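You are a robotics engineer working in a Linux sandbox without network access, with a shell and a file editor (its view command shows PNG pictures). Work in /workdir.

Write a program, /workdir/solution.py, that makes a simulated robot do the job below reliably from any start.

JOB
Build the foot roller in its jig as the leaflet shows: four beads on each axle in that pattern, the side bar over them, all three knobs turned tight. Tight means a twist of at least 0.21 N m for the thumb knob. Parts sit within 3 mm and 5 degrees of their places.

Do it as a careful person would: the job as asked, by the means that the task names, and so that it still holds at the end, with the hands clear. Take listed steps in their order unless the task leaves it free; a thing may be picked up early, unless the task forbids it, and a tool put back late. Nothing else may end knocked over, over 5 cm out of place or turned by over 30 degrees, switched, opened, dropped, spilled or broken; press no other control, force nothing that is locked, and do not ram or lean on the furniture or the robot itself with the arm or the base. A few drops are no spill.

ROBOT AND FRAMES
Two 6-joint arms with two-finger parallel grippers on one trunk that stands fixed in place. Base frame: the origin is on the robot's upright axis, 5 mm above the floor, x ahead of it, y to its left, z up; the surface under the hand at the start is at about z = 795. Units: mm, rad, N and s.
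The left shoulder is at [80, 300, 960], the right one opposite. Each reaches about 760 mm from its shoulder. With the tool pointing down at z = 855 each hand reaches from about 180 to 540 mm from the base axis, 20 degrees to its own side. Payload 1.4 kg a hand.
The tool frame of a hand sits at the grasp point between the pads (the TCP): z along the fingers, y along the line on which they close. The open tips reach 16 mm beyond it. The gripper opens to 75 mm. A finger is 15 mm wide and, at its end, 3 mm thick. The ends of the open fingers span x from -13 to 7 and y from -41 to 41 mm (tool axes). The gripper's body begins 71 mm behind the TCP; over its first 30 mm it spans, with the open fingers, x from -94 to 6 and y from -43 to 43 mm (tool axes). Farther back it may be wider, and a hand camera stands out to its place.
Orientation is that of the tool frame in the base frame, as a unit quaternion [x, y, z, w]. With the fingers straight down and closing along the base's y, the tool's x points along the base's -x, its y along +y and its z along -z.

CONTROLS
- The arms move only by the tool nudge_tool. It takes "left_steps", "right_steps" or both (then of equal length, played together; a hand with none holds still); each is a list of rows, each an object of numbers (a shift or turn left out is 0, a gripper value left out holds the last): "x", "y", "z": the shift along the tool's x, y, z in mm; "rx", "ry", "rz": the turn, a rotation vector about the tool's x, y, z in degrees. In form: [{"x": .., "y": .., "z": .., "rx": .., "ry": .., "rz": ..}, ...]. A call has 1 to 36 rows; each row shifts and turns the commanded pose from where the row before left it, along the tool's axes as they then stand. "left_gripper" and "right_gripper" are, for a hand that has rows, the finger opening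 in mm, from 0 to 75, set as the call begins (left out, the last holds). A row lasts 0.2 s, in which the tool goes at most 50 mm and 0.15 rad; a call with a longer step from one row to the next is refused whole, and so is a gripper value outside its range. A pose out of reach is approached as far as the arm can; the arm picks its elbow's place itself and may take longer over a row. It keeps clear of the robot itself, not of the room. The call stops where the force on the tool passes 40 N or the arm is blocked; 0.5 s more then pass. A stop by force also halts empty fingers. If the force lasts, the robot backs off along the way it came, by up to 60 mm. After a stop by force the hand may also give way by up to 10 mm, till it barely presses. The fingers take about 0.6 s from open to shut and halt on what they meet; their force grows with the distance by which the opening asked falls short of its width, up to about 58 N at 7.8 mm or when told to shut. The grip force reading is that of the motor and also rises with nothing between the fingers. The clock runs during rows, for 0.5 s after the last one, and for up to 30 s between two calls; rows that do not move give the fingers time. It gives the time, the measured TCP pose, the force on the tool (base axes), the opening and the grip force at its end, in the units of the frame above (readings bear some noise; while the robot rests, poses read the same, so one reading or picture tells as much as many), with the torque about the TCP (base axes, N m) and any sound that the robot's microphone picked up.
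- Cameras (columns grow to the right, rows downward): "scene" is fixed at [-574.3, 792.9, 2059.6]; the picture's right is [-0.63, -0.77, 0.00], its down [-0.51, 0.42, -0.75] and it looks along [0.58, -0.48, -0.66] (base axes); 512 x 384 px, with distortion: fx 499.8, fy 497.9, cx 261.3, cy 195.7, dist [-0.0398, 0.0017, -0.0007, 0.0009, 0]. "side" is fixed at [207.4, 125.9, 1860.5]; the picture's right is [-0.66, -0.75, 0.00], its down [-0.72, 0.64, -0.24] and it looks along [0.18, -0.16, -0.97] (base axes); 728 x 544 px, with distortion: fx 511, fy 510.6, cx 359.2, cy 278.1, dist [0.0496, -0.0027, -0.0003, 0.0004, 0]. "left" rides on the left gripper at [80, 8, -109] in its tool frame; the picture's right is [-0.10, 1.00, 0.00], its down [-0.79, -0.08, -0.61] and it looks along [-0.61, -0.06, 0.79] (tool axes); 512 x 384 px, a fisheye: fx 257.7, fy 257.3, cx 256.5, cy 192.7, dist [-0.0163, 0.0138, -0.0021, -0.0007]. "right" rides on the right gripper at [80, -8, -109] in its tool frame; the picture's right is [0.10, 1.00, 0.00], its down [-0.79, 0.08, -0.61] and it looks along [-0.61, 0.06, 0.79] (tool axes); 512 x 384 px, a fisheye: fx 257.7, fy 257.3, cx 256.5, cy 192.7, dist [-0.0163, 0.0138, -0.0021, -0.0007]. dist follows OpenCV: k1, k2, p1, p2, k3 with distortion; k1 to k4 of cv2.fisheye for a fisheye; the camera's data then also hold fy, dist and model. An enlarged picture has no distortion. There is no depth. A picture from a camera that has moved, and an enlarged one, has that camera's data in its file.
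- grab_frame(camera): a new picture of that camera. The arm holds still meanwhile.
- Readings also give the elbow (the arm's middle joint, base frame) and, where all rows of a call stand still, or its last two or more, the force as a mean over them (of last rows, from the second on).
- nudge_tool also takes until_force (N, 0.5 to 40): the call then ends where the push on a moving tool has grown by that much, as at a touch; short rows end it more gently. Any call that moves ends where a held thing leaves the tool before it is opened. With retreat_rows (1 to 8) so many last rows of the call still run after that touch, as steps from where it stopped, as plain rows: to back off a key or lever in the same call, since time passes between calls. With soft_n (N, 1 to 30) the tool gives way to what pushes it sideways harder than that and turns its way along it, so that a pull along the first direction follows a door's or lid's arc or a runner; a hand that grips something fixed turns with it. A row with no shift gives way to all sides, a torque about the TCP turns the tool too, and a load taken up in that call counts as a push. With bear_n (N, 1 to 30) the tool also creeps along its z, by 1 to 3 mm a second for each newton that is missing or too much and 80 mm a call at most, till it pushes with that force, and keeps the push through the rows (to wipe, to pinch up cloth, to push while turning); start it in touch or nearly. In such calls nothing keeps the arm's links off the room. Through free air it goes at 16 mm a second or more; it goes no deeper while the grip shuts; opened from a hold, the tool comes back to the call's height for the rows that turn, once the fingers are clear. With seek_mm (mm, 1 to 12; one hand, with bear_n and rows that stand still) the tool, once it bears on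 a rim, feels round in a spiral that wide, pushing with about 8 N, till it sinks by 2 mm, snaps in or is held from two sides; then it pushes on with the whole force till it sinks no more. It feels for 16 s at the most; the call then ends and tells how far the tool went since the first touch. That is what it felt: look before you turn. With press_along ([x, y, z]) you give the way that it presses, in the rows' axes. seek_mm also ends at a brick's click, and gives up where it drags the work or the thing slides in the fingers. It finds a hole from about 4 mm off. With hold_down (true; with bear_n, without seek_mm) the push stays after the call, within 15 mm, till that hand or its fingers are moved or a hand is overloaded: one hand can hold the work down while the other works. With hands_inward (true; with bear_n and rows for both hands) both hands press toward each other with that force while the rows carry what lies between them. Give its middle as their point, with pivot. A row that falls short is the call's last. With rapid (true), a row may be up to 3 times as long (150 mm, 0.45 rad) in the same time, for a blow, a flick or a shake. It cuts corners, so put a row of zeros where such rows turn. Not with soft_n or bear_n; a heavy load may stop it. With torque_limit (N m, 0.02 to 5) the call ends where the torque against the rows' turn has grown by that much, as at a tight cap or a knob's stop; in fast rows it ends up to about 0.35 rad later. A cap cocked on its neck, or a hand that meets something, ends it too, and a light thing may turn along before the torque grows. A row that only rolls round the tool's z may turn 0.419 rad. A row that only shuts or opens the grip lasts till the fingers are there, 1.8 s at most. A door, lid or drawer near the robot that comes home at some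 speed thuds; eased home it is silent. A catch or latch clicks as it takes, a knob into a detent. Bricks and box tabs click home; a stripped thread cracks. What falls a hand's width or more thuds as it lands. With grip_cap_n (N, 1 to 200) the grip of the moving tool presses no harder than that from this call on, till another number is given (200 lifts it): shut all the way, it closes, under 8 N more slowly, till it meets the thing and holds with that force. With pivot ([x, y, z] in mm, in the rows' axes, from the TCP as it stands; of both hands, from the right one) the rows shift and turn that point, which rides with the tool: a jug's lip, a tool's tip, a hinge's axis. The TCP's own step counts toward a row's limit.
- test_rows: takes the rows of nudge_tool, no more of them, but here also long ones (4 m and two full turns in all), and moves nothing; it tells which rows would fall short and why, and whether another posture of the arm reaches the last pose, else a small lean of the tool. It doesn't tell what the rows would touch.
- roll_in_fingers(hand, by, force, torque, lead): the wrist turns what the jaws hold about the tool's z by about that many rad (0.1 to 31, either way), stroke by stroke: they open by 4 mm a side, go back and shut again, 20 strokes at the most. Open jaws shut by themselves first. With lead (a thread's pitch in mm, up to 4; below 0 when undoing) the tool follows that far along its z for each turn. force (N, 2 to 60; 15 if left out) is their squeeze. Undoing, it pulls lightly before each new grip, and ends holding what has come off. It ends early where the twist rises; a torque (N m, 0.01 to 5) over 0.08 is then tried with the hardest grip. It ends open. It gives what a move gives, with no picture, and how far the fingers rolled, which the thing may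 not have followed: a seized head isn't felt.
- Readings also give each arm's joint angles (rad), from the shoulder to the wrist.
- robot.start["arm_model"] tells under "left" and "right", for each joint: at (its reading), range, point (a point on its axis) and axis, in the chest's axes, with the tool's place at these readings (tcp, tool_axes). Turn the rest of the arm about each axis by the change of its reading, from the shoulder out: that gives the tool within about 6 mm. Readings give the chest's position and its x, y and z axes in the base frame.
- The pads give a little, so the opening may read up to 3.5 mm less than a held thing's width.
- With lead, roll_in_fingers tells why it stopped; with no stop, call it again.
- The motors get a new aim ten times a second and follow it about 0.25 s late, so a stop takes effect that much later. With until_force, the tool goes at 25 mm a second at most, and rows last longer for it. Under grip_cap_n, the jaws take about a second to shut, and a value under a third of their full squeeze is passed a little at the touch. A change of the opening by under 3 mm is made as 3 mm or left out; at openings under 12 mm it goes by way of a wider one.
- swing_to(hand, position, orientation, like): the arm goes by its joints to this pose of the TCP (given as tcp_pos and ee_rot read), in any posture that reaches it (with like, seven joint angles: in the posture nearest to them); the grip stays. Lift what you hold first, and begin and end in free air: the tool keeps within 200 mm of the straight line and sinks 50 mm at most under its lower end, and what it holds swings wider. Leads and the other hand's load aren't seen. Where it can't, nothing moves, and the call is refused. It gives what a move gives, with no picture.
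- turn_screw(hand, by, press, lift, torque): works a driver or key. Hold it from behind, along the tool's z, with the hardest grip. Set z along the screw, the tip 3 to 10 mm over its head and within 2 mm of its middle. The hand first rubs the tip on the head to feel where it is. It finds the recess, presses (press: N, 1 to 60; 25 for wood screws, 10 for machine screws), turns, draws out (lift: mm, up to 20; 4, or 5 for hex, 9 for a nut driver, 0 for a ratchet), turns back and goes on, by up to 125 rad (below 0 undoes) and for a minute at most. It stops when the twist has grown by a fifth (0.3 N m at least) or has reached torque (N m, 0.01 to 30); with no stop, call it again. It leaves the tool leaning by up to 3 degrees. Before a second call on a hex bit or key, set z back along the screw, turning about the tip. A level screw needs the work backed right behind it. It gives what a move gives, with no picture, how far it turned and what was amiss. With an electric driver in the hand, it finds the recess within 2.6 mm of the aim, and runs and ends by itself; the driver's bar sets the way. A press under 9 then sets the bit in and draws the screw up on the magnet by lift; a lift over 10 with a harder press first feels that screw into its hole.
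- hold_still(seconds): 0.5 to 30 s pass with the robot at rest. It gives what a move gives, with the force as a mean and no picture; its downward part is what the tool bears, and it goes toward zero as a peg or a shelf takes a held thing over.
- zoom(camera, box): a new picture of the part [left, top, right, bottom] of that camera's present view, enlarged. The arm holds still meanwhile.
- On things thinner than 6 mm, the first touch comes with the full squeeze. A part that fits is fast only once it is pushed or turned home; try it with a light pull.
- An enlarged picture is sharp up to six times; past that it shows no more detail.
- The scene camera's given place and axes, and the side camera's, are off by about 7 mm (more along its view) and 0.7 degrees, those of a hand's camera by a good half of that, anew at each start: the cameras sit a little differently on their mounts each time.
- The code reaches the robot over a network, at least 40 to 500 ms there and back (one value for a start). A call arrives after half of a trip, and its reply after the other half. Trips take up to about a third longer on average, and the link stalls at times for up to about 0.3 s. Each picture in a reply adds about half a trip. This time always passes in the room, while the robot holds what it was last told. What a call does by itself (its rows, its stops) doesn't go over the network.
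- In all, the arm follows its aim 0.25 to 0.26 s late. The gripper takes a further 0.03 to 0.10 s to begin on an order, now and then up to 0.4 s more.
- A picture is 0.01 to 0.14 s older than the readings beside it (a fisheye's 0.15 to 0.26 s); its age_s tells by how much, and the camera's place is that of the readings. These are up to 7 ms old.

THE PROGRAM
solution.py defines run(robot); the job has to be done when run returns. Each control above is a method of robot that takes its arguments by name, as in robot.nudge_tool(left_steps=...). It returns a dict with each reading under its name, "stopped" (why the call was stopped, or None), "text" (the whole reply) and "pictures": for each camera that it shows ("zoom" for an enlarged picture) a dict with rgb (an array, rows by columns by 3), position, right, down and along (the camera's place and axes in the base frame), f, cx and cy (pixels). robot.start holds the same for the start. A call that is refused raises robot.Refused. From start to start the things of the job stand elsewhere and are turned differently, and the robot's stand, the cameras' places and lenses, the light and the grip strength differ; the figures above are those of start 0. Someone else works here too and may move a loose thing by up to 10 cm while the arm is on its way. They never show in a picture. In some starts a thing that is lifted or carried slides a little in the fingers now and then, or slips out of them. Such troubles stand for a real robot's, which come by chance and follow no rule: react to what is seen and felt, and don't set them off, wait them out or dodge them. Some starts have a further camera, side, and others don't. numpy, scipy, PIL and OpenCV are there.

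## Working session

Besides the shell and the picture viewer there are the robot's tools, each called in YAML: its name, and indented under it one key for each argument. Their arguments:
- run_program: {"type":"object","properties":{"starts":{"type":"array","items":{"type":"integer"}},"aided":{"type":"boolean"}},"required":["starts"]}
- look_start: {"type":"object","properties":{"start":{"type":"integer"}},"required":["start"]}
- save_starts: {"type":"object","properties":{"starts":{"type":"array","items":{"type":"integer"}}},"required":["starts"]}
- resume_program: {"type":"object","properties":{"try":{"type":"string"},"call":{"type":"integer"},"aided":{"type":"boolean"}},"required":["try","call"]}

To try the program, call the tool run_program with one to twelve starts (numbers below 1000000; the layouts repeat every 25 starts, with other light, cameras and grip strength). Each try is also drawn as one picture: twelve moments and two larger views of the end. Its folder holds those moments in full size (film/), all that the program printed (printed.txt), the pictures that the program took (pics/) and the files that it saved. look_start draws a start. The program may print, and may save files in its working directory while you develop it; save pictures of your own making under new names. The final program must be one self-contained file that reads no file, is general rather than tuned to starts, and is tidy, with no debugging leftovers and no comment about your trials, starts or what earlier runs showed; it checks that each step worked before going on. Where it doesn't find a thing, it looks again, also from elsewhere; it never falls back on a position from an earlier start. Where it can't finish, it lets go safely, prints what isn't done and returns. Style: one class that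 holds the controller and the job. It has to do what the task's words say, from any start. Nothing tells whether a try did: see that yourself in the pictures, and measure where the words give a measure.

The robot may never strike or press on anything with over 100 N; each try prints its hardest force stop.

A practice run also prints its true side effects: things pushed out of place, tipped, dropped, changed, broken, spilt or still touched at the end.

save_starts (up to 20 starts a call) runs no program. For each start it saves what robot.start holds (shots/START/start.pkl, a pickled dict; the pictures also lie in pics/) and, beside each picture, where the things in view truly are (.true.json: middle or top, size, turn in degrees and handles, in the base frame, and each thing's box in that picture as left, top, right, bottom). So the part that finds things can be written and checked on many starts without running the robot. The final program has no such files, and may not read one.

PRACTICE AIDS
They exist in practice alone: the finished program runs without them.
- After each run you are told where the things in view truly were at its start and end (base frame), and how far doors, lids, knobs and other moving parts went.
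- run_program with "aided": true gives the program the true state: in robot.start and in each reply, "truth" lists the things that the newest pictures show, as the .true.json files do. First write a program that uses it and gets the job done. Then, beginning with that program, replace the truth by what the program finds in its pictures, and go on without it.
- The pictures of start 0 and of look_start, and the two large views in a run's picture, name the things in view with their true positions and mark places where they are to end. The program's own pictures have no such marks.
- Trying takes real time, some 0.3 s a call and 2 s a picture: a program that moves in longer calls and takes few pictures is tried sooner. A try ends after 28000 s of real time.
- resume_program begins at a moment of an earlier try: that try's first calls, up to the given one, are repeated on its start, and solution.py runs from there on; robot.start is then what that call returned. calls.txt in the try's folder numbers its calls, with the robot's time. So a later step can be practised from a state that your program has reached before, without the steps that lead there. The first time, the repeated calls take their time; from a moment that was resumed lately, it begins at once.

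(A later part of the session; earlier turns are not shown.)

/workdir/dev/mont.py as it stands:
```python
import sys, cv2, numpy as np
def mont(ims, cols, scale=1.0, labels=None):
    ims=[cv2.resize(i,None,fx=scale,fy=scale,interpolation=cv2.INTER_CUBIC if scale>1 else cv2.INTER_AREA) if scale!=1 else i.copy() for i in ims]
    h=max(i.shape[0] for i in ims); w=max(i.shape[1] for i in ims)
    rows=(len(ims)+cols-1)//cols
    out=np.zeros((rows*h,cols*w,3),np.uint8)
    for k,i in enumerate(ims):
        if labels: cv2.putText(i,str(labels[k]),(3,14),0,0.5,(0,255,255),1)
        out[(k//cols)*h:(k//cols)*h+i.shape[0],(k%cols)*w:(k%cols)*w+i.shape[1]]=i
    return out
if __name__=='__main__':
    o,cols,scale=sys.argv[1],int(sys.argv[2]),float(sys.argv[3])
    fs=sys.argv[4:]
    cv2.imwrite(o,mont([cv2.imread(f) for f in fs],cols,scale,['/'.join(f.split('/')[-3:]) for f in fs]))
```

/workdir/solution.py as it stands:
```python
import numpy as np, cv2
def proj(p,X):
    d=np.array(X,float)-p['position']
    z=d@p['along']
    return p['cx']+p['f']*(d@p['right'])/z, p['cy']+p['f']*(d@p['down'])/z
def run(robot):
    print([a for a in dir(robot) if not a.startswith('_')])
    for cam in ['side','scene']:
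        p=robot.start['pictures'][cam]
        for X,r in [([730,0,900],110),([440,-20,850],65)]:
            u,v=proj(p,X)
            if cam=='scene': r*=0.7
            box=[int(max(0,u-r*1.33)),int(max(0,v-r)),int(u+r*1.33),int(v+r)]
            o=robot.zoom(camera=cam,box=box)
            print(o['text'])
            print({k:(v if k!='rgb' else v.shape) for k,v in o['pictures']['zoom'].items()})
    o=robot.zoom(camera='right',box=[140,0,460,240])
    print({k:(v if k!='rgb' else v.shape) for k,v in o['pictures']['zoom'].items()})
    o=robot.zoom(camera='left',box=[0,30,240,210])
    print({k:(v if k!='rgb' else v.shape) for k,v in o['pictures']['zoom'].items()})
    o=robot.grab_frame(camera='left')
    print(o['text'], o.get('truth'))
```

View /workdir/v/a.png

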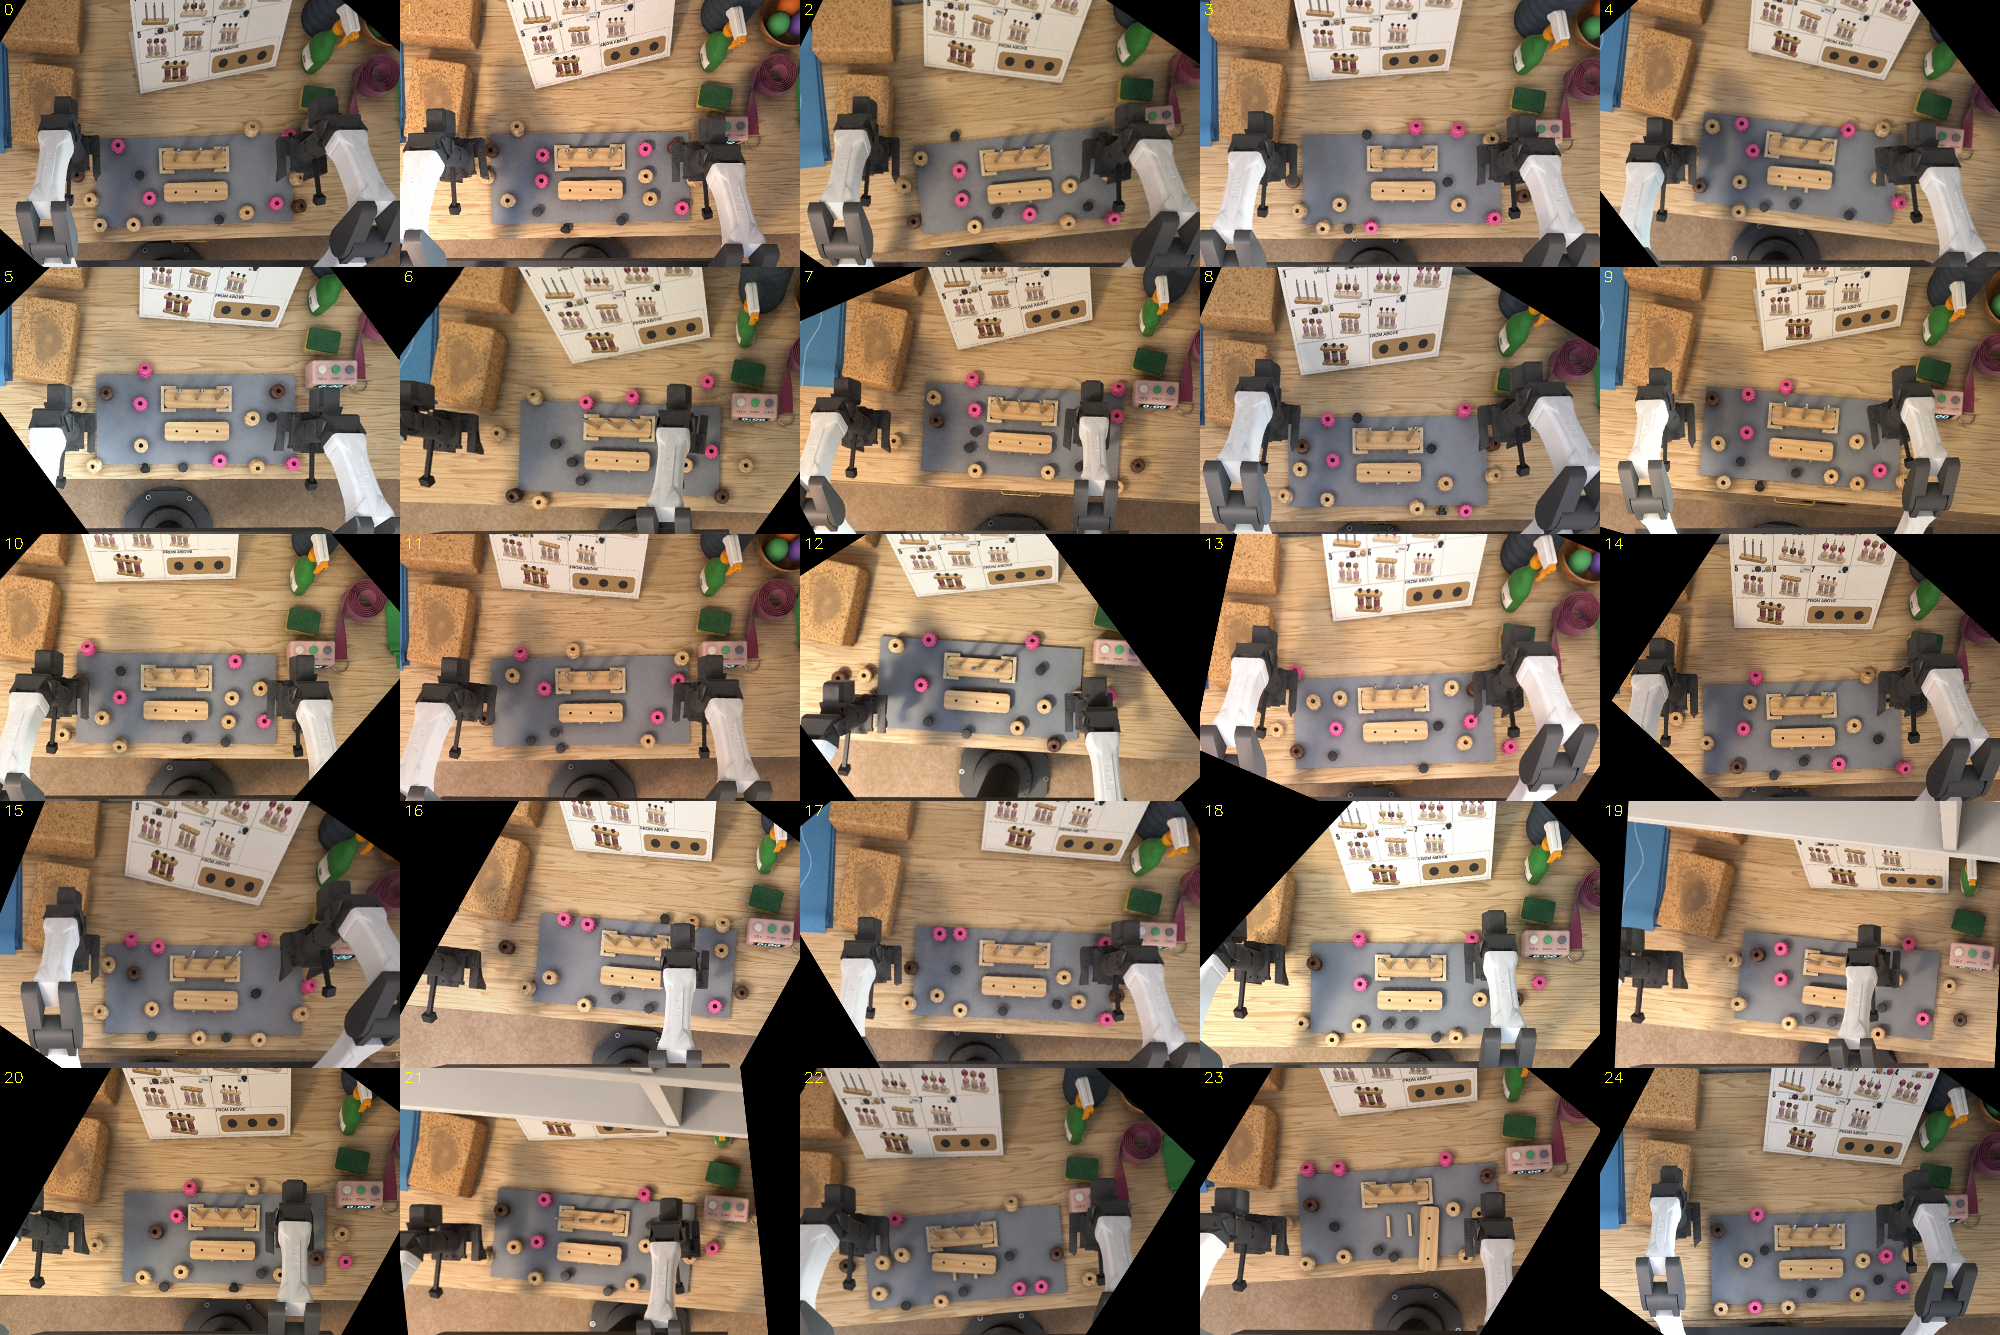

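View /workdir/v/b.png

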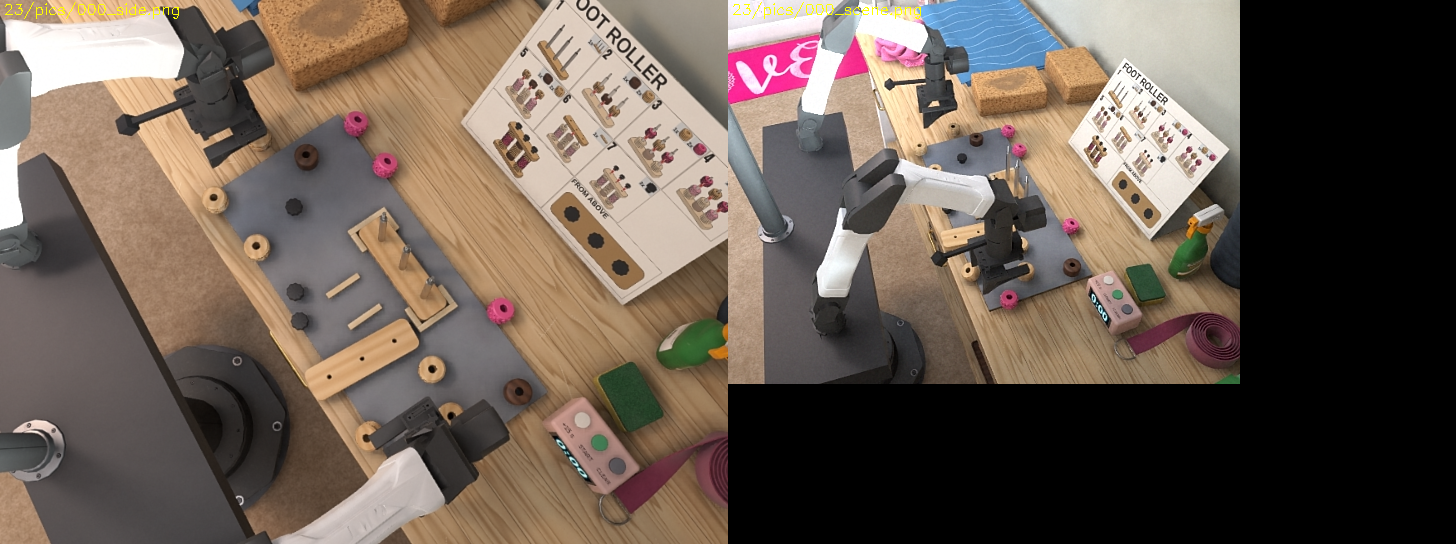

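```bash
cd /workdir; cat > dev/boxfit.py <<'EOF'
import pickle,numpy as np,json
from scipy.spatial.transform import Rotation as R
from scipy.optimize import least_squares
import itertools
np.set_printoptions(precision=1,suppress=True,linewidth=200)
def proj(p,Rc,C,X):
    d=(X-C)@Rc
    r=np.hypot(d[...,0],d[...,1]); th=np.arctan2(r,d[...,2]); k=p['dist']
    td=th*(1+k[0]*th**2+k[1]*th**4+k[2]*th**6+k[3]*th**8)
    return np.stack([p['cx']+p['f']*td*d[...,0]/r,p['cy']+p['fy']*td*d[...,1]/r],-1)
cs=np.array(list(itertools.product([-.5,.5],repeat=3)))
for s in range(0,14):
    d=pickle.load(open(f'shots/{s}/start.pkl','rb'))
    for h in ['left','right']:
        p=d['pictures'][h]; R0=np.stack([p['right'],p['down'],p['along']],1)
        ts=[t for t in json.load(open(f'shots/{s}/pics/000_{h}.true.json'))['things'] if t['tilt']==0]
        def res(x):
            Rc=R.from_rotvec(x[:3]).as_matrix()@R0; C=p['position']+x[3:]
            o=[]
            for t in ts:
                X=R.from_euler('z',t['yaw'],degrees=True).apply(cs*t['size'])+t['centre']
                uv=proj(p,Rc,C,X); b=np.r_[uv.min(0),uv.max(0)]; tb=np.array(t['box'])
                if tb.min()<=0 or tb[2]>=511 or tb[3]>=383: continue
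                o+=list(b-tb)
            return np.array(o)
        r=least_squares(res,np.zeros(6),loss='soft_l1',x_scale=[.01]*3+[1]*3)
        tcp=np.array(d[h+'_tcp_pos'])
        dt=R.from_rotvec(r.x[:3]).apply(tcp-p['position'])+p['position']+r.x[3:]-tcp
        Rt=R.from_quat(d[h+'_ee_rot']).as_matrix()
        print(s,h[0],len(r.fun)//4,'rms %.2f'%r.fun.std(),'rot',np.degrees(r.x[:3]),'dC',r.x[3:],'dTCP',dt,'f',p['f'],p['cx'],p['cy'],p['rgb'].shape[:2],(p['position']-tcp)@Rt,np.round(p['along']@Rt*100))
EOF
python3 dev/boxfit.py
```

```text
Traceback (most recent call last):
  File "/workdir/dev/boxfit.py", line 26, in <module>
    r=least_squares(res,np.zeros(6),loss='soft_l1',x_scale=[.01]*3+[1]*3)
  File "/workdir/dev/boxfit.py", line 22, in res
    uv=proj(p,Rc,C,X); b=np.r_[uv.min(0),uv.max(0)]; tb=np.array(t['box'])
                                                                 ~^^^^^^^
KeyError: 'box'
```

```bash
cd /workdir; sed -i "s/if t\['tilt'\]==0\]/if t['tilt']==0 and 'box' in t]/" dev/boxfit.py; python3 dev/boxfit.py 2>&1 | tail -30
```

```text
0 l 4 rms 6.69 rot [ 1.3 -3.8  7.9] dC [-36.6 -21.4  16.7] dTCP [-29.1  -7.4  22.2] f 257.7 256.5 192.7 (384, 512) [  79.8    7.3 -110.1] [-61.  -6.  79.]
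0 r 3 rms 2.40 rot [-4.8  7.3 -0.2] dC [22.5 18.6 10.3] dTCP [8.1 8.9 0.8] f 257.7 256.5 192.7 (384, 512) [  80.4   -7.  -108.1] [-61.   6.  79.]
1 l 5 rms 5.91 rot [ 0.7 -0.2  7.5] dC [-9.9 -9.  18. ] dTCP [-9.1  2.8 18.4] f 257.7 256.5 192.7 (384, 512) [  79.8    7.5 -110. ] [-61.  -6.  79.]
1 r 4 rms 8.93 rot [  2.2 -13.4  -0.8] dC [-37.1 -12.  -24.2] dTCP [-14.3  -9.5  -2.3] f 257.7 256.5 192.7 (384, 512) [  80.1   -7.  -108.1] [-61.   6.  79.]
2 l 5 rms 7.32 rot [5.8 4.9 4.6] dC [ -1.6 -17.5  36.4] dTCP [-11.3   0.1  29.9] f 257.7 256.5 192.7 (384, 512) [  79.5    7.1 -110. ] [-61.  -6.  79.]
2 r 5 rms 6.79 rot [ 2.5 11.3 -1.9] dC [ 35.8 -11.9  36.9] dTCP [13.3 -9.1 23.6] f 257.7 256.5 192.7 (384, 512) [  80.2   -6.9 -108.3] [-61.   6.  79.]
3 l 3 rms 3.08 rot [5.3 0.6 2.4] dC [-12.5 -13.2  24.8] dTCP [-13.5   0.3  23.8] f 257.7 256.5 192.7 (384, 512) [  79.9    7.2 -110.1] [-61.  -6.  79.]
3 r 6 rms 6.98 rot [-0.7 -0.1 -0.7] dC [-3.7  4.   7.6] dTCP [-3.5  1.7  7.6] f 257.7 256.5 192.7 (384, 512) [  80.2   -6.6 -108.2] [-61.   6.  79.]
4 l 5 rms 5.87 rot [0.2 2.7 0.7] dC [7.  0.4 9.8] dTCP [2.  1.8 6.2] f 257.7 256.5 192.7 (384, 512) [  79.7    6.9 -110.1] [-61.  -6.  79.]
4 r 7 rms 8.58 rot [-0.2 -1.8  3.6] dC [-8.9 -6.9  5.8] dTCP [-6.2 -2.2  8.3] f 257.7 256.5 192.7 (384, 512) [  80.    -7.1 -108.1] [-61.   6.  79.]
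5 l 3 rms 4.77 rot [1.7 2.2 2. ] dC [-10.7 -10.4  14. ] dTCP [-14.7  -4.4  10.9] f 257.7 256.5 192.7 (384, 512) [  79.6    7.1 -109.7] [-61.  -6.  79.]
5 r 5 rms 10.19 rot [-1.5 -0.6 -5.5] dC [ 1.3 14.   5.5] dTCP [2.8 3.4 6.2] f 257.7 256.5 192.7 (384, 512) [  80.2   -7.1 -108.2] [-61.   6.  79.]
6 l 3 rms 5.84 rot [ 8.5 -4.7 -0.6] dC [-42.2 -19.9  16.6] dTCP [-33.5  -4.8  23.5] f 257.7 256.5 192.7 (384, 512) [  79.8    7.1 -110.3] [-61.  -6.  79.]
6 r 5 rms 6.60 rot [ 2.  -0.5 -6. ] dC [-2.8 11.4 11.8] dTCP [-1.4  6.7 12.6] f 257.7 256.5 192.7 (384, 512) [  80.3   -7.1 -108.6] [-61.   6.  79.]
7 l 5 rms 3.81 rot [8.1 0.9 3.5] dC [-28.6 -26.3  31.4] dTCP [-30.3  -5.8  30.3] f 257.7 256.5 192.7 (384, 512) [  79.8    7.3 -110.1] [-61.  -6.  79.]
7 r 8 rms 3.96 rot [ 2.7  1.  -4.3] dC [0.3 0.2 3.5] dTCP [-0.9 -0.7  2.6] f 257.7 256.5 192.7 (384, 512) [  80.3   -7.3 -108.1] [-61.   6.  79.]
8 l 4 rms 4.66 rot [ 6.7  5.2 -3.9] dC [15.6 -7.7 35.3] dTCP [ 5.1  0.4 28.1] f 257.7 256.5 192.7 (384, 512) [  79.9    7.3 -110.1] [-61.  -6.  79.]
8 r 3 rms 4.01 rot [-3.9 -7.7  2.1] dC [-25.9  16.1  -0.7] dTCP [-12.2  12.3  10.6] f 257.7 256.5 192.7 (384, 512) [  80.3   -7.7 -108.2] [-61.   6.  79.]
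9 l 5 rms 9.87 rot [0.5 3.5 1.8] dC [ 7.1  4.6 18.9] dTCP [ 0.5  7.9 14.2] f 257.7 256.5 192.7 (384, 512) [  80.     7.2 -110.1] [-61.  -6.  79.]
9 r 10 rms 4.47 rot [0.7 2.6 6.7] dC [-1.7 -5.2 15.3] dTCP [-8.3  5.1 11.9] f 257.7 256.5 192.7 (384, 512) [  80.1   -6.8 -108.1] [-61.   6.  79.]
10 l 4 rms 7.55 rot [4.6 4.1 0.6] dC [  0.3 -12.9  20.2] dTCP [-7.7 -3.1 14.7] f 257.7 256.5 192.7 (384, 512) [  79.7    7.1 -110.1] [-61.  -6.  79.]
10 r 6 rms 8.47 rot [-3.6 -5.3 -4.2] dC [-20.1  21.5   5.6] dTCP [-10.4   8.5  13.4] f 257.7 256.5 192.7 (384, 512) [  80.4   -7.  -108.4] [-61.   6.  79.]
11 l 5 rms 7.97 rot [-0.2 -3.2 -2.2] dC [-13.   12.   -3.1] dTCP [-7.4  8.5  1.5] f 257.7 256.5 192.7 (384, 512) [  79.6    6.8 -109.9] [-61.  -6.  79.]
11 r 6 rms 6.60 rot [ 3.4  0.1 -4.7] dC [-8.8 -5.3  4.7] dTCP [-8.6 -5.5  4.9] f 257.7 256.5 192.7 (384, 512) [  80.4   -6.9 -108.2] [-61.   6.  79.]
12 l 5 rms 8.33 rot [ 1. -5. -2.] dC [-18.9   0.8  -6.8] dTCP [-9.8 -0.3  0.4] f 257.7 256.5 192.7 (384, 512) [  79.5    6.9 -110. ] [-61.  -6.  79.]
12 r 4 rms 4.58 rot [-1.5  3.6 -0.4] dC [ 7.8  0.2 19.7] dTCP [ 0.8 -3.4 14.7] f 257.7 256.5 192.7 (384, 512) [  80.6   -7.2 -108.2] [-61.   6.  79.]
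13 l 5 rms 6.79 rot [15. -6.  4.] dC [-36.2 -52.9  19. ] dTCP [-25.8 -19.3  30.4] f 257.7 256.5 192.7 (384, 512) [  79.5    7.3 -110.3] [-61.  -6.  79.]
13 r 5 rms 5.83 rot [-1.5  5.9  0.5] dC [ 9.8  1.6 16.7] dTCP [-1.8 -0.7  8.9] f 257.7 256.5 192.7 (384, 512) [  80.3   -7.3 -107.9] [-61.   6.  79.]
```

```bash
cd /workdir; cat > dev/base.py <<'EOF'
import time, pickle
import numpy as np, cv2
from scipy.spatial.transform import Rotation
np.set_printoptions(precision=2, suppress=True, linewidth=220)

def rot(v): return cv2.Rodrigues(np.asarray(v, float))[0]
def rotvec(R): return Rotation.from_matrix(R).as_rotvec()
def tool(az, tilt):
    """azimuth and outward lean in degrees"""
    return rot([0, 0, np.radians(az)]) @ rot([0, -np.radians(tilt), 0]) @ np.diag([-1., 1, -1])

class Kin:
    def __init__(s, start, hand):
        m = start['arm_model'][hand]; c = np.array(start['chest position'])
        J = [0, 1, 3, 4, 5, 6]
        s.at = np.array(m['at'])[J]; s.range = np.array(m['range'])[J]
        s.point = np.array(m['point'])[J] + c; s.axis = np.array(m['axis'])[J]
        s.axis /= np.linalg.norm(s.axis, axis=1)[:, None]
        s.tcp = np.array(m['tcp']) + c; s.R = Rotation.from_matrix(np.array(m['tool_axes']).T).as_matrix()
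    def fk(s, q):
        R = np.eye(3); t = np.zeros(3); P = []; A = []
        for p, a, d in zip(s.point, s.axis, q - s.at):
            P.append(R @ p + t); A.append(R @ a)
            r = rot(a * d); t = t + R @ (p - r @ p); R = R @ r
        return R @ s.tcp + t, R @ s.R, np.array(P), np.array(A)
    def ik(s, p, R, q=None):
        q = s.at.copy() if q is None else q.copy()
        for _ in range(60):
            p0, R0, P, A = s.fk(q)
            e = np.r_[p - p0, 200 * rotvec(R @ R0.T)]
            if np.abs(e).max() < 0.02: return q
            J = np.c_[np.cross(A, p0 - P), 200 * A].T
            d = np.linalg.solve(J.T @ J + 25 * np.eye(6), J.T @ e)
            q = np.clip(q + d * min(1, 0.4 / np.abs(d).max()), s.range[:, 0] + 0.02, s.range[:, 1] - 0.02)
        return None

class Dev:
    def __init__(s, robot):
        s.r = robot; s.o = robot.start; s.log = []
        s.cmd = {h: s.pose(h) for h in ('left', 'right')}
        s.t0 = time.time()
    def pose(s, h):
        return np.array(s.o[h + '_tcp_pos'], float), Rotation.from_quat(s.o[h + '_ee_rot']).as_matrix()
    def rec(s, tag, o):
        s.log.append((tag, {h: s.cmd[h] for h in s.cmd}, o))
    def move(s, h, p=None, R=None, step=30, turn=0.1, grip=None, hold=0, quiet=False, **kw):
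        p0, R0 = s.cmd[h]
        p = p0 if p is None else np.array(p, float); R = R0 if R is None else R
        w = rotvec(R0.T @ R)
        n = int(max(1, np.ceil(np.linalg.norm(p - p0) / step), np.ceil(np.linalg.norm(w) / turn)))
        rows = []
        for i in range(n):
            d = (R0 @ rot(w * i / n)).T @ (p - p0) / n
            rows.append(dict(zip(['x', 'y', 'z', 'rx', 'ry', 'rz'], map(float, np.r_[d, np.degrees(w / n)]))))
        rows += [{'x': 0.}] * hold
        if grip is not None: kw[h + '_gripper'] = grip
        for i in range(0, len(rows), 36):
            s.o = s.r.nudge_tool(**{h + '_steps': rows[i:i + 36]}, **kw)
            if s.o['stopped']: break
        s.cmd[h] = (p, R); s.rec('move', s.o)
        if not quiet: s.show(h)
        return s.o
    def show(s, h):
        pm, Rm = s.pose(h); p, R = s.cmd[h]
        print('%.1f/%.0f' % (s.o['clock'], time.time() - s.t0), h[0], 'cmd', p, 'err', pm - p, np.degrees(rotvec(Rm @ R.T)), 'F', s.o[h + '_contact_force'], s.o[h + '_ft_torque'], 'g', s.o[h + '_finger_gap'], s.o[h + '_grasp_force'], s.o['stopped'] or '', list(s.o.get('pictures', [])) or '')
    def pic(s, cam, box=None):
        o = s.r.grab_frame(camera=cam) if box is None else s.r.zoom(camera=cam, box=box)
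        p = o['pictures'][cam if box is None else 'zoom']
        s.log.append(('pic', cam, box, p, s.o, o.get('truth')))
        return p
    def save(s):
        pickle.dump((s.r.start, s.log), open('log.pkl', 'wb'))
EOF
cat > dev/reach.py <<'EOF'
import sys; sys.path.insert(0,'dev')
from base import *
st=pickle.load(open('shots/0/start.pkl','rb')); k=Kin(st,'right')
for z in [810,850,960,1000]:
  print('z',z)
  for tilt in [-37,-20,0,15,25,30,35,40,45,50,60,75,90]:
    out=[]
    for az in [0,20,40,60,90]:
        ok=[d for d in range(100,800,10) if k.ik(np.array([60+d,-300,z]),tool(az,tilt)) is not None]
        out.append((ok[0],ok[-1]) if ok else None)
    print(' tilt',tilt,out)
EOF
time python3 dev/reach.py
cat dev/base.py > solution.py; cat >> solution.py <<'EOF'
def run(robot):
    d=Dev(robot)
    try:
        h='right'
        d.move(h); print(d.o['text'])
        d.move(h,d.cmd[h][0]+[0,0,100]); d.move(h); d.move(h,hold=5)
        d.pic(h)
        p=d.cmd[h][0]
        for ax in range(3):
            for dd in [1,1,1,1,2,2,2,2,-1,-1,-1,-1,-2,-2,-2,-2]:
                d.move(h,d.cmd[h][0]+dd*np.eye(3)[ax])
        for P,az,t in [([330,-200,1000],0,-20),([300,-100,1000],30,-20),([300,-100,1000],0,-20),([300,-30,1000],0,0),([300,-30,1000],45,0),([350,-300,1000],0,-30),([350,-300,1000],60,-10),([430,-92,1000],25,30),([468,-92,1000],25,30),([468,-32,1000],25,35),([468,-32,1000],0,35),([468,28,1000],35,40)]:
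            d.move(h,P,tool(az,t)); d.pic(h)
        d.pic(h,[192,130,320,226]);d.pic(h,[156,100,356,300])
        for g in [42,30,15,0]:
            d.move(h,grip=g,hold=3); d.pic(h)
    finally:
        d.save()
EOF
```

```text
z 810
 tilt -37 [(100, 290), (100, 300), (100, 330), (100, 390), (100, 500)]
 tilt -20 [(100, 380), (100, 390), (100, 410), (100, 450), (100, 510)]
 tilt 0 [(100, 480), (100, 480), (100, 490), (100, 500), (100, 520)]
 tilt 15 [(100, 540), (100, 540), (100, 540), (100, 530), (100, 520)]
 tilt 25 [(110, 590), (100, 580), (100, 570), (100, 550), (100, 520)]
 tilt 30 [(150, 610), (140, 600), (100, 590), (100, 560), (110, 520)]
 tilt 35 [(180, 630), (170, 620), (100, 600), (100, 570), (150, 510)]
 tilt 40 [(210, 650), (200, 640), (120, 620), (100, 580), (190, 510)]
 tilt 45 [(240, 670), (220, 660), (100, 630), (110, 590), (250, 500)]
 tilt 50 [(260, 690), (250, 680), (110, 650), (130, 600), (310, 490)]
 tilt 60 [(300, 720), (280, 710), (140, 680), (170, 620), None]
 tilt 75 [(420, 750), (390, 740), (180, 710), (250, 650), None]
 tilt 90 [(570, 760), (550, 750), (510, 710), (450, 660), None]
z 850
 tilt -37 [(100, 270), (100, 280), (100, 310), (100, 360), (100, 490)]
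 tilt -20 [(100, 360), (100, 370), (100, 390), (100, 430), (100, 500)]
 tilt 0 [(100, 470), (100, 470), (100, 480), (100, 490), (100, 510)]
 tilt 15 [(100, 530), (100, 530), (100, 530), (100, 520), (100, 510)]
 tilt 25 [(100, 580), (100, 570), (100, 560), (100, 540), (100, 510)]
 tilt 30 [(100, 600), (100, 590), (100, 580), (100, 550), (110, 510)]
 tilt 35 [(100, 620), (100, 610), (100, 600), (100, 560), (150, 500)]
 tilt 40 [(120, 640), (100, 630), (100, 610), (100, 570), (190, 500)]
 tilt 45 [(140, 660), (100, 650), (100, 630), (110, 580), (250, 490)]
 tilt 50 [(230, 680), (100, 670), (110, 640), (130, 590), (310, 480)]
 tilt 60 [(290, 720), (120, 700), (140, 670), (170, 610), None]
 tilt 75 [(350, 750), (320, 740), (180, 710), (250, 650), None]
 tilt 90 [(540, 770), (520, 750), (480, 720), (420, 670), None]
z 960
 tilt -37 [None, None, None, None, (100, 410)]
 tilt -20 [(100, 220), (100, 230), (100, 270), (100, 320), (100, 430)]
 tilt 0 [(100, 400), (100, 400), (100, 410), (100, 420), (100, 440)]
 tilt 15 [(100, 490), (100, 490), (100, 480), (100, 470), (100, 440)]
 tilt 25 [(100, 540), (100, 530), (100, 520), (100, 500), (130, 430)]
 tilt 30 [(100, 560), (100, 550), (100, 540), (100, 510), (140, 420)]
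 tilt 35 [(100, 580), (100, 580), (100, 560), (110, 520), (160, 410)]
 tilt 40 [(100, 610), (100, 600), (110, 570), (120, 530), (190, 400)]
 tilt 45 [(100, 630), (110, 620), (120, 590), (140, 550), (250, 370)]
 tilt 50 [(110, 650), (120, 640), (130, 610), (150, 560), None]
 tilt 60 [(150, 690), (140, 680), (150, 650), (170, 580), None]
 tilt 75 [(220, 740), (160, 730), (180, 690), (250, 630), None]
 tilt 90 [(340, 770), (320, 760), (270, 720), (370, 670), None]
z 1000
 tilt -37 [None, None, None, None, (220, 330)]
 tilt -20 [None, None, None, None, (170, 370)]
 tilt 0 [(110, 340), (110, 340), (110, 350), (120, 360), (140, 380)]
 tilt 15 [(100, 460), (100, 460), (100, 450), (110, 430), (160, 370)]
 tilt 25 [(100, 510), (100, 510), (100, 500), (120, 470), (200, 350)]
 tilt 30 [(100, 540), (100, 530), (100, 510), (130, 480), (230, 330)]
 tilt 35 [(100, 560), (100, 550), (110, 530), (140, 500), None]
 tilt 40 [(100, 590), (100, 580), (120, 550), (150, 510), None]
 tilt 45 [(100, 610), (110, 600), (130, 570), (160, 520), None]
 tilt 50 [(110, 630), (120, 620), (140, 590), (170, 540), None]
 tilt 60 [(120, 680), (140, 670), (160, 630), (200, 560), None]
 tilt 75 [(200, 730), (160, 720), (190, 680), (250, 610), None]
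 tilt 90 [(300, 760), (270, 750), (230, 720), (370, 660), None]
real	1m37.956s
user	1m37.805s
sys	0m0.061s
```

run_program:
  starts: [0]
  aided: true

```text
start 0: the program ran to its end; ended at 76 s after 87 calls; force stops 0; side effects: none; picture: runs/005_start0/film.png
truly, at the start (base frame, mm): grooved roller bead middle [558.0, -206.0, 814.0], turned -113.0 degrees; knobbly roller bead middle [506.0, 197.0, 817.0], turned -85.0 degrees; knobbly roller bead middle [333.0, -276.0, 817.0], turned -88.0 degrees; grooved roller bead middle [271.0, 151.0, 817.0], turned -112.0 degrees; smooth roller bead middle [421.0, 322.0, 808.0], turned -29.0 degrees; grooved roller bead middle [409.0, -342.0, 815.0], turned 134.0 degrees; grooved roller bead middle [269.0, 252.0, 817.0], turned -108.0 degrees; smooth roller bead middle [325.0, -347.0, 814.0], turned -60.0 degrees; grooved roller bead middle [305.0, -188.0, 817.0], turned -21.0 degrees; knobbly roller bead middle [536.0, -316.0, 817.0], turned 11.0 degrees; knobbly roller bead middle [350.0, 104.0, 817.0], turned 116.0 degrees; grooved roller bead middle [346.0, 280.0, 813.0], turned -62.0 degrees; roller side bar middle [368.0, -35.0, 820.0], turned -88.0 degrees; thumb knob middle [284.0, -105.0, 816.0], turned -1.0 degrees; thumb knob middle [418.0, 133.0, 816.0], turned -145.0 degrees; thumb knob middle [281.0, 80.0, 816.0], turned -168.0 degrees
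truly, at the end (base frame, mm): grooved roller bead middle [558.0, -206.0, 814.0], turned -113.0 degrees; knobbly roller bead middle [506.0, 197.0, 817.0], turned -85.0 degrees; knobbly roller bead middle [333.0, -276.0, 817.0], turned -88.0 degrees; grooved roller bead middle [271.0, 151.0, 817.0], turned -112.0 degrees; smooth roller bead middle [421.0, 322.0, 808.0], turned -29.0 degrees; grooved roller bead middle [409.0, -342.0, 815.0], turned 134.0 degrees; grooved roller bead middle [269.0, 252.0, 817.0], turned -108.0 degrees; smooth roller bead middle [325.0, -347.0, 814.0], turned -60.0 degrees; grooved roller bead middle [305.0, -188.0, 817.0], turned -21.0 degrees; knobbly roller bead middle [536.0, -316.0, 817.0], turned 11.0 degrees; knobbly roller bead middle [350.0, 104.0, 817.0], turned 116.0 degrees; grooved roller bead middle [346.0, 280.0, 813.0], turned -62.0 degrees; roller side bar middle [368.0, -35.0, 820.0], turned -88.0 degrees; thumb knob middle [284.0, -105.0, 816.0], turned -1.0 degrees; thumb knob middle [418.0, 133.0, 816.0], turned -145.0 degrees; thumb knob middle [281.0, 80.0, 816.0], turned -168.0 degrees
99.2  986.7] err [ 0.3  2.1 -4.4] [-0.01  1.15 -0.12] F [2.6, 1.0, 0.3] [-0.02, 0.02, -0.04] g 75.0 0.1  
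44.2/27 r cmd [ 396.4 -299.2  984.7] err [ 1.   2.1 -3.4] [-0.01  1.03 -0.12] F [3.1, 0.8, 1.0] [-0.02, 0.03, -0.05] g 75.0 0.2  
45.1/28 r cmd [ 396.4 -299.2  982.7] err [ 0.6  2.1 -4.3] [-0.01  1.15 -0.12] F [2.3, 0.7, 0.7] [0.0, 0.05, -0.02] g 75.0 0.0  
46.1/29 r cmd [ 330. -200. 1000.] err [ 52.  -70.9 -18.8] [ -0.44 -15.41   1.48] F [0.3, 0.0, -0.6] [0.02, -0.07, 0.0] g 75.0 0.0  
48.1/30 r cmd [ 300. -100. 1000.] err [ 47.6 -62.9 -23. ] [  1.42 -14.91  -0.6 ] F [0.1, 1.1, 0.8] [0.05, -0.06, -0.01] g 75.0 0.1  
50.1/32 r cmd [ 300. -100. 1000.] err [ 45.2 -69.6 -25.6] [ -1.37 -12.89   2.81] F [2.8, 1.7, 1.1] [-0.04, 0.02, 0.02] g 75.0 0.2  
51.7/34 r cmd [ 300.  -30. 1000.] err [ 39.2 -69.4 -24.2] [ -0.23 -11.59   2.18] F [2.3, 1.8, 1.9] [-0.02, 0.01, 0.05] g 75.0 0.0  
54.1/36 r cmd [ 300.  -30. 1000.] err [ 40.7 -69.6 -19.7] [  0.68 -13.64  -1.37] F [-2.1, -2.1, -1.1] [0.02, 0.02, -0.06] g 75.0 0.1  
56.3/38 r cmd [ 350. -300. 1000.] err [ 33.1  24.7 -13.1] [  1.15 -26.23  16.39] F [-3.2, 0.1, -2.0] [-0.01, -0.13, -0.01] g 75.0 0.0  
59.3/40 r cmd [ 350. -300. 1000.] err [ 24.1  22.7 -15.2] [  2.37 -22.49  14.38] F [2.8, 0.7, 0.3] [0.03, 0.02, -0.02] g 75.0 0.1  
62.1/42 r cmd [ 430.  -92. 1000.] err [-45.4  34.8  12.6] [  1.24 -22.61  18.12] F [2.1, 1.6, 1.9] [-0.07, 0.03, 0.05] g 75.0 0.0  
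63.3/44 r cmd [ 468.  -92. 1000.] err [-48.8  46.5  33.9] [  2.9  -24.98  15.76] F [-2.0, -0.9, -1.8] [0.05, -0.02, -0.07] g 75.0 0.0  
64.5/45 r cmd [ 468.  -32. 1000.] err [-70.9  40.6  27.2] [  1.75 -22.66  18.29] F [-0.8, -0.6, 0.7] [-0.05, 0.04, 0.0] g 75.0 0.1  
66.3/46 r cmd [ 468.  -32. 1000.] err [-65.2  43.   29.3] [  2.13 -24.    17.93] F [-1.2, -3.4, -1.3] [0.02, 0.01, 0.07] g 75.0 0.1  
68.5/48 r cmd [ 468.   28. 1000.] err [-80.1  33.9  27.5] [  1.91 -23.39  14.34] F [-0.5, -1.7, -0.1] [-0.05, 0.0, -0.03] g 75.0 0.1  
70.8/51 r cmd [ 468.   28. 1000.] err [-81.7  36.5  27.6] [  1.87 -23.51  15.67] F [-0.4, -1.7, -0.3] [0.0, 0.03, -0.03] g 42.0 0.0  
72.7/52 r cmd [ 468.   28. 1000.] err [-81.6  36.5  27.3] [  1.87 -23.51  15.67] F [-1.0, -1.6, -0.9] [0.0, 0.03, 0.0] g 30.0 0.1  
74.5/54 r cmd [ 468.   28. 1000.] err [-81.9  36.8  27.2] [  1.94 -23.38  15.73] F [-1.1, -2.1, -0.2] [0.0, 0.01, 0.02] g 15.0 0.1  
76.2/55 r cmd [ 468.   28. 1000.] err [-81.7  36.6  27.2] [  1.87 -23.51  15.67] F [-1.0, -2.1, -0.6] [0.02, 0.03, -0.01] g 0.0 44.7
```

```bash
cd /workdir; sed -n '1,3p;20,75p' runs/005_start0/printed.txt | cut -c1-110; python3 -c "
import pickle
st,log=pickle.load(open('runs/005_start0/log.pkl','rb'))
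for l in log:
    if l[0]=='move' and 45.5<l[2]['clock']<49: print([x for x in l[2]['text'].split('\n') if not x.startswith(('left','right','chest'))], [k for k in l[2] if not k.startswith(('left','right','chest'))])
"; ls runs/005_start0/pics/*.png | tr '\n' ' '
```

```text
0.8/0 r cmd [ 396.4 -299.2  882.7] err [0.1 0.3 0.1] [0. 0. 0.] F [0.2, 0.6, -0.6] [-0.01, 0.0, 0.01] g 75.0 0
clock: 0.8
left_tcp_pos: [396.9, 296.3, 883.1]
right_elbow: [199.2, -299.1, 1195.8]
right joints allow a turn about the tool's z of: [2.094, -2.094]
chest position: [0.2, -0.1, 959.8]
chest axes: [[1.0, 0.0, 0.0], [0.0, 1.0, 0.0], [0.0, 0.0, 1.0]]
2.2/1 r cmd [ 396.4 -299.2  982.7] err [  4.2   0.3 -10.5] [-0.    0.11 -0.  ] F [0.2, -0.8, -0.8] [0.0, -0.07
3.1/2 r cmd [ 396.4 -299.2  982.7] err [-1.3  0.  -9.1] [-0.02  1.6  -0.01] F [0.0, 0.4, -1.6] [0.0, -0.02, 0.
4.9/3 r cmd [ 396.4 -299.2  982.7] err [-1.3  0.  -9.1] [-0.02  1.6  -0.01] F [-0.6, 0.2, -1.5] [-0.01, 0.02, 
6.1/4 r cmd [ 397.4 -299.2  982.7] err [-0.4  0.1 -6.3] [-0.01  1.03 -0.01] F [-0.6, -0.1, -1.5] [-0.03, -0.02
6.9/5 r cmd [ 398.4 -299.2  982.7] err [-1.3  0.1 -6.3] [-0.01  1.03 -0.01] F [0.6, 0.5, -0.5] [0.0, -0.03, 0.
7.8/5 r cmd [ 399.4 -299.2  982.7] err [-2.4  0.1 -6.4] [-0.01  1.03 -0.01] F [-2.0, -0.1, -1.5] [0.0, -0.02, 
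8.6/6 r cmd [ 400.4 -299.2  982.7] err [-2.4 -0.1 -5.6] [-0.01  0.8  -0.  ] F [-1.7, -0.4, -1.2] [-0.01, -0.01
9.4/6 r cmd [ 402.4 -299.2  982.7] err [-1.9  0.5 -2.7] [-0.    0.11 -0.  ] F [-2.9, -0.8, -2.1] [0.02, -0.02,
10.2/7 r cmd [ 404.4 -299.2  982.7] err [-2.5  0.6  0.4] [ 0.   -0.34  0.  ] F [-2.9, -0.5, -1.8] [0.01, -0.03
11.1/7 r cmd [ 406.4 -299.2  982.7] err [-2.7  0.4  2.5] [ 0.01 -0.69  0.  ] F [-2.9, -0.5, -1.7] [0.0, 0.0, -
11.9/8 r cmd [ 408.4 -299.2  982.7] err [-3.8  0.4  1.8] [ 0.01 -0.57  0.  ] F [-3.6, 0.2, -2.2] [-0.01, -0.04
12.7/8 r cmd [ 407.4 -299.2  982.7] err [-2.9  0.4  1.8] [ 0.   -0.46  0.  ] F [-3.9, 0.4, -2.4] [0.01, -0.03,
13.6/9 r cmd [ 406.4 -299.2  982.7] err [-1.9  0.7  1.9] [ 0.01 -0.57  0.  ] F [-2.6, 0.8, -0.5] [-0.01, -0.04
14.4/9 r cmd [ 405.4 -299.2  982.7] err [-0.8  0.5  2. ] [ 0.01 -0.57  0.  ] F [-1.3, 0.3, 0.2] [-0.04, -0.01,
15.2/10 r cmd [ 404.4 -299.2  982.7] err [0.2 0.6 2.1] [ 0.01 -0.57  0.  ] F [-0.7, -0.9, 0.4] [-0.01, -0.01, 
16.0/10 r cmd [ 402.4 -299.2  982.7] err [1.2 0.6 0.7] [ 0.   -0.23  0.  ] F [1.6, 0.4, 0.2] [0.03, 0.03, 0.0]
16.9/11 r cmd [ 400.4 -299.2  982.7] err [ 0.   0.7 -2. ] [-0.01  0.69 -0.12] F [2.9, 0.5, 0.7] [0.04, -0.01, 
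17.7/11 r cmd [ 398.4 -299.2  982.7] err [ 0.3  0.4 -4.2] [-0.01  1.03 -0.01] F [2.3, -0.2, 1.5] [0.01, -0.02,
18.5/12 r cmd [ 396.4 -299.2  982.7] err [ 0.6  0.6 -6.4] [-0.01  1.26 -0.01] F [3.1, 0.4, 1.2] [-0.01, 0.0, 0
19.3/12 r cmd [ 396.4 -298.2  982.7] err [ 1.  -0.4 -6.3] [-0.01  1.15 -0.01] F [3.5, 0.7, 1.5] [-0.03, -0.01,
20.2/13 r cmd [ 396.4 -297.2  982.7] err [ 1.1 -0.6 -6.4] [-0.01  1.15  0.11] F [2.1, -0.5, 1.1] [0.02, -0.02,
21.0/13 r cmd [ 396.4 -296.2  982.7] err [ 1.1 -1.3 -6.3] [-0.01  1.15  0.11] F [3.1, 0.4, 0.4] [-0.01, 0.01, 
21.8/14 r cmd [ 396.4 -295.2  982.7] err [ 1.  -2.1 -6.3] [-0.01  1.15  0.11] F [2.3, 0.1, 1.3] [0.0, 0.03, -0
22.6/14 r cmd [ 396.4 -293.2  982.7] err [ 1.  -3.7 -6.3] [-0.01  1.15  0.11] F [2.7, 0.1, 1.6] [-0.01, 0.04, 
23.5/15 r cmd [ 396.4 -291.2  982.7] err [ 1.  -3.6 -6.3] [-0.01  1.15  0.11] F [2.9, -0.8, 1.4] [0.03, 0.02, 
24.3/15 r cmd [ 396.4 -289.2  982.7] err [ 0.6 -2.9 -6.5] [-0.01  1.15  0.11] F [2.0, -0.9, 1.1] [-0.01, -0.02
25.1/16 r cmd [ 396.4 -287.2  982.7] err [ 1.  -3.6 -6.4] [-0.01  1.15  0.11] F [1.4, -0.1, -0.4] [0.01, 0.01,
25.9/16 r cmd [ 396.4 -288.2  982.7] err [ 1.1 -2.4 -6.3] [-0.01  1.15 -0.01] F [2.8, 0.1, 0.7] [-0.02, -0.03,
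26.8/17 r cmd [ 396.4 -289.2  982.7] err [ 1.2 -1.5 -6.3] [-0.01  1.15 -0.01] F [3.7, -0.3, 0.6] [-0.03, 0.0, 
27.6/17 r cmd [ 396.4 -290.2  982.7] err [ 1.1 -0.8 -6.3] [-0.01  1.15 -0.01] F [3.1, -0.2, -0.3] [0.02, 0.02,
28.4/18 r cmd [ 396.4 -291.2  982.7] err [ 0.8 -0.6 -6.4] [-0.01  1.15 -0.12] F [2.5, 1.6, 0.9] [-0.03, 0.02, 
29.4/19 r cmd [ 396.4 -293.2  982.7] err [ 0.9  0.5 -6.2] [-0.01  1.14 -0.24] F [2.8, -0.2, 0.4] [0.0, -0.01, 
30.2/19 r cmd [ 396.4 -295.2  982.7] err [ 0.7  2.2 -6.2] [-0.01  1.14 -0.24] F [1.7, 0.2, -1.1] [-0.01, -0.01
31.0/20 r cmd [ 396.4 -297.2  982.7] err [ 0.9  3.5 -6.2] [-0.01  1.15 -0.12] F [1.8, 0.4, -0.3] [-0.03, 0.02,
31.8/20 r cmd [ 396.4 -299.2  982.7] err [ 0.7  3.2 -6.3] [-0.01  1.15 -0.12] F [3.0, 0.5, 0.6] [0.05, 0.01, 0
32.7/21 r cmd [ 396.4 -299.2  983.7] err [ 0.6  3.2 -7.2] [-0.01  1.15 -0.12] F [2.9, 0.6, 0.6] [0.01, 0.02, -
33.5/21 r cmd [ 396.4 -299.2  984.7] err [ 0.5  2.5 -7.9] [-0.01  1.26 -0.12] F [0.6, 0.3, -1.7] [0.01, -0.01,
34.3/22 r cmd [ 396.4 -299.2  985.7] err [ 0.4  2.5 -8.9] [-0.01  1.26 -0.12] F [-0.3, -0.1, -0.8] [-0.02, -0.
35.1/22 r cmd [ 396.4 -299.2  986.7] err [-0.5  1.9 -9.8] [-0.02  1.49 -0.12] F [0.3, 0.6, -0.7] [-0.03, 0.0, 
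36.0/23 r cmd [ 396.4 -299.2  988.7] err [ -2.3   2.1 -11. ] [-0.02  1.95 -0.13] F [0.1, 0.2, -1.3] [0.0, -0.0
36.8/23 r cmd [ 396.4 -299.2  990.7] err [ -1.8   2.  -10.5] [-0.02  1.72 -0.12] F [0.1, 0.7, 0.2] [0.02, -0.0
37.6/24 r cmd [ 396.4 -299.2  992.7] err [ -1.7   2.1 -10.3] [-0.02  1.72 -0.12] F [-0.2, 0.7, -1.7] [0.01, -0
38.5/24 r cmd [ 396.4 -299.2  994.7] err [-0.9  2.  -7.9] [-0.01  1.26 -0.12] F [-0.4, -0.9, -0.2] [0.01, -0.0
39.3/25 r cmd [ 396.4 -299.2  993.7] err [-1.2  2.  -6.8] [-0.01  1.37 -0.12] F [1.1, -0.5, 0.0] [0.0, 0.01, 0
40.1/25 r cmd [ 396.4 -299.2  992.7] err [-1.2  2.  -5.8] [-0.01  1.37 -0.12] F [1.6, 0.5, -1.2] [-0.03, -0.03
41.0/26 r cmd [ 396.4 -299.2  991.7] err [-0.6  1.9 -4.8] [-0.01  1.26 -0.12] F [3.3, 0.9, 1.9] [-0.02, -0.01,
41.8/26 r cmd [ 396.4 -299.2  990.7] err [-0.1  2.  -4.5] [-0.01  1.03 -0.12] F [3.3, 0.5, 1.1] [-0.02, 0.02, 
42.6/27 r cmd [ 396.4 -299.2  988.7] err [ 0.4  2.  -3.9] [-0.01  1.03 -0.12] F [2.7, -0.2, 1.4] [-0.01, 0.04,
43.4/27 r cmd [ 396.4 -299.2  986.7] err [ 0.3  2.1 -4.4] [-0.01  1.15 -0.12] F [2.6, 1.0, 0.3] [-0.02, 0.02, 
44.2/27 r cmd [ 396.4 -299.2  984.7] err [ 1.   2.1 -3.4] [-0.01  1.03 -0.12] F [3.1, 0.8, 1.0] [-0.02, 0.03, 
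45.1/28 r cmd [ 396.4 -299.2  982.7] err [ 0.6  2.1 -4.3] [-0.01  1.15 -0.12] F [2.3, 0.7, 0.7] [0.0, 0.05, -0
46.1/29 r cmd [ 330. -200. 1000.] err [ 52.  -70.9 -18.8] [ -0.44 -15.41   1.48] F [0.3, 0.0, -0.6] [0.02, -0.
['clock: 46.1'] ['stopped', 'text', 'clock', 'truth', 'pictures']
['clock: 48.1'] ['stopped', 'text', 'clock', 'truth', 'pictures']
runs/005_start0/pics/000_left.png runs/005_start0/pics/000_right.png runs/005_start0/pics/000_scene.png runs/005_start0/pics/000_side.png runs/005_start0/pics/005_right.png runs/005_start0/pics/063_right.png runs/005_start0/pics/065_right.png runs/005_start0/pics/068_right.png runs/005_start0/pics/070_right.png runs/005_start0/pics/072_right.png runs/005_start0/pics/075_right.png runs/005_start0/pics/077_right.png runs/005_start0/pics/080_right.png runs/005_start0/pics/082_right.png runs/005_start0/pics/084_right.png runs/005_start0/pics/086_right.png runs/005_start0/pics/089_right.png runs/005_start0/pics/090_zoom.png runs/005_start0/pics/091_zoom.png runs/005_start0/pics/093_right.png runs/005_start0/pics/095_right.png runs/005_start0/pics/098_right.png runs/005_start0/pics/100_right.png 
```

```bash
cd /workdir; python3 dev/mont.py v/a.png 4 0.9 runs/005_start0/pics/{005,065,070,072,077,080,084,089,093,100}_right.png runs/005_start0/pics/09{0,1}_zoom.png; cat runs/005_start0/pics/09{0,1}_zoom.json
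```

```text
{"position": [304.5, -42.9, 1017.4], "right": [-0.7339, 0.5948, -0.328], "down": [-0.3164, 0.1278, 0.9399], "along": [0.601, 0.7937, 0.0945], "f": 986.6, "cx": 257.8, "cy": 315.7, "age_s": 0.241}{"position": [304.6, -42.9, 1017.4], "right": [-0.7342, 0.594, -0.3287], "down": [-0.3171, 0.128, 0.9396], "along": [0.6003, 0.7942, 0.0945], "f": 583.8, "cx": 257.3, "cy": 235.0, "age_s": 0.255}
```

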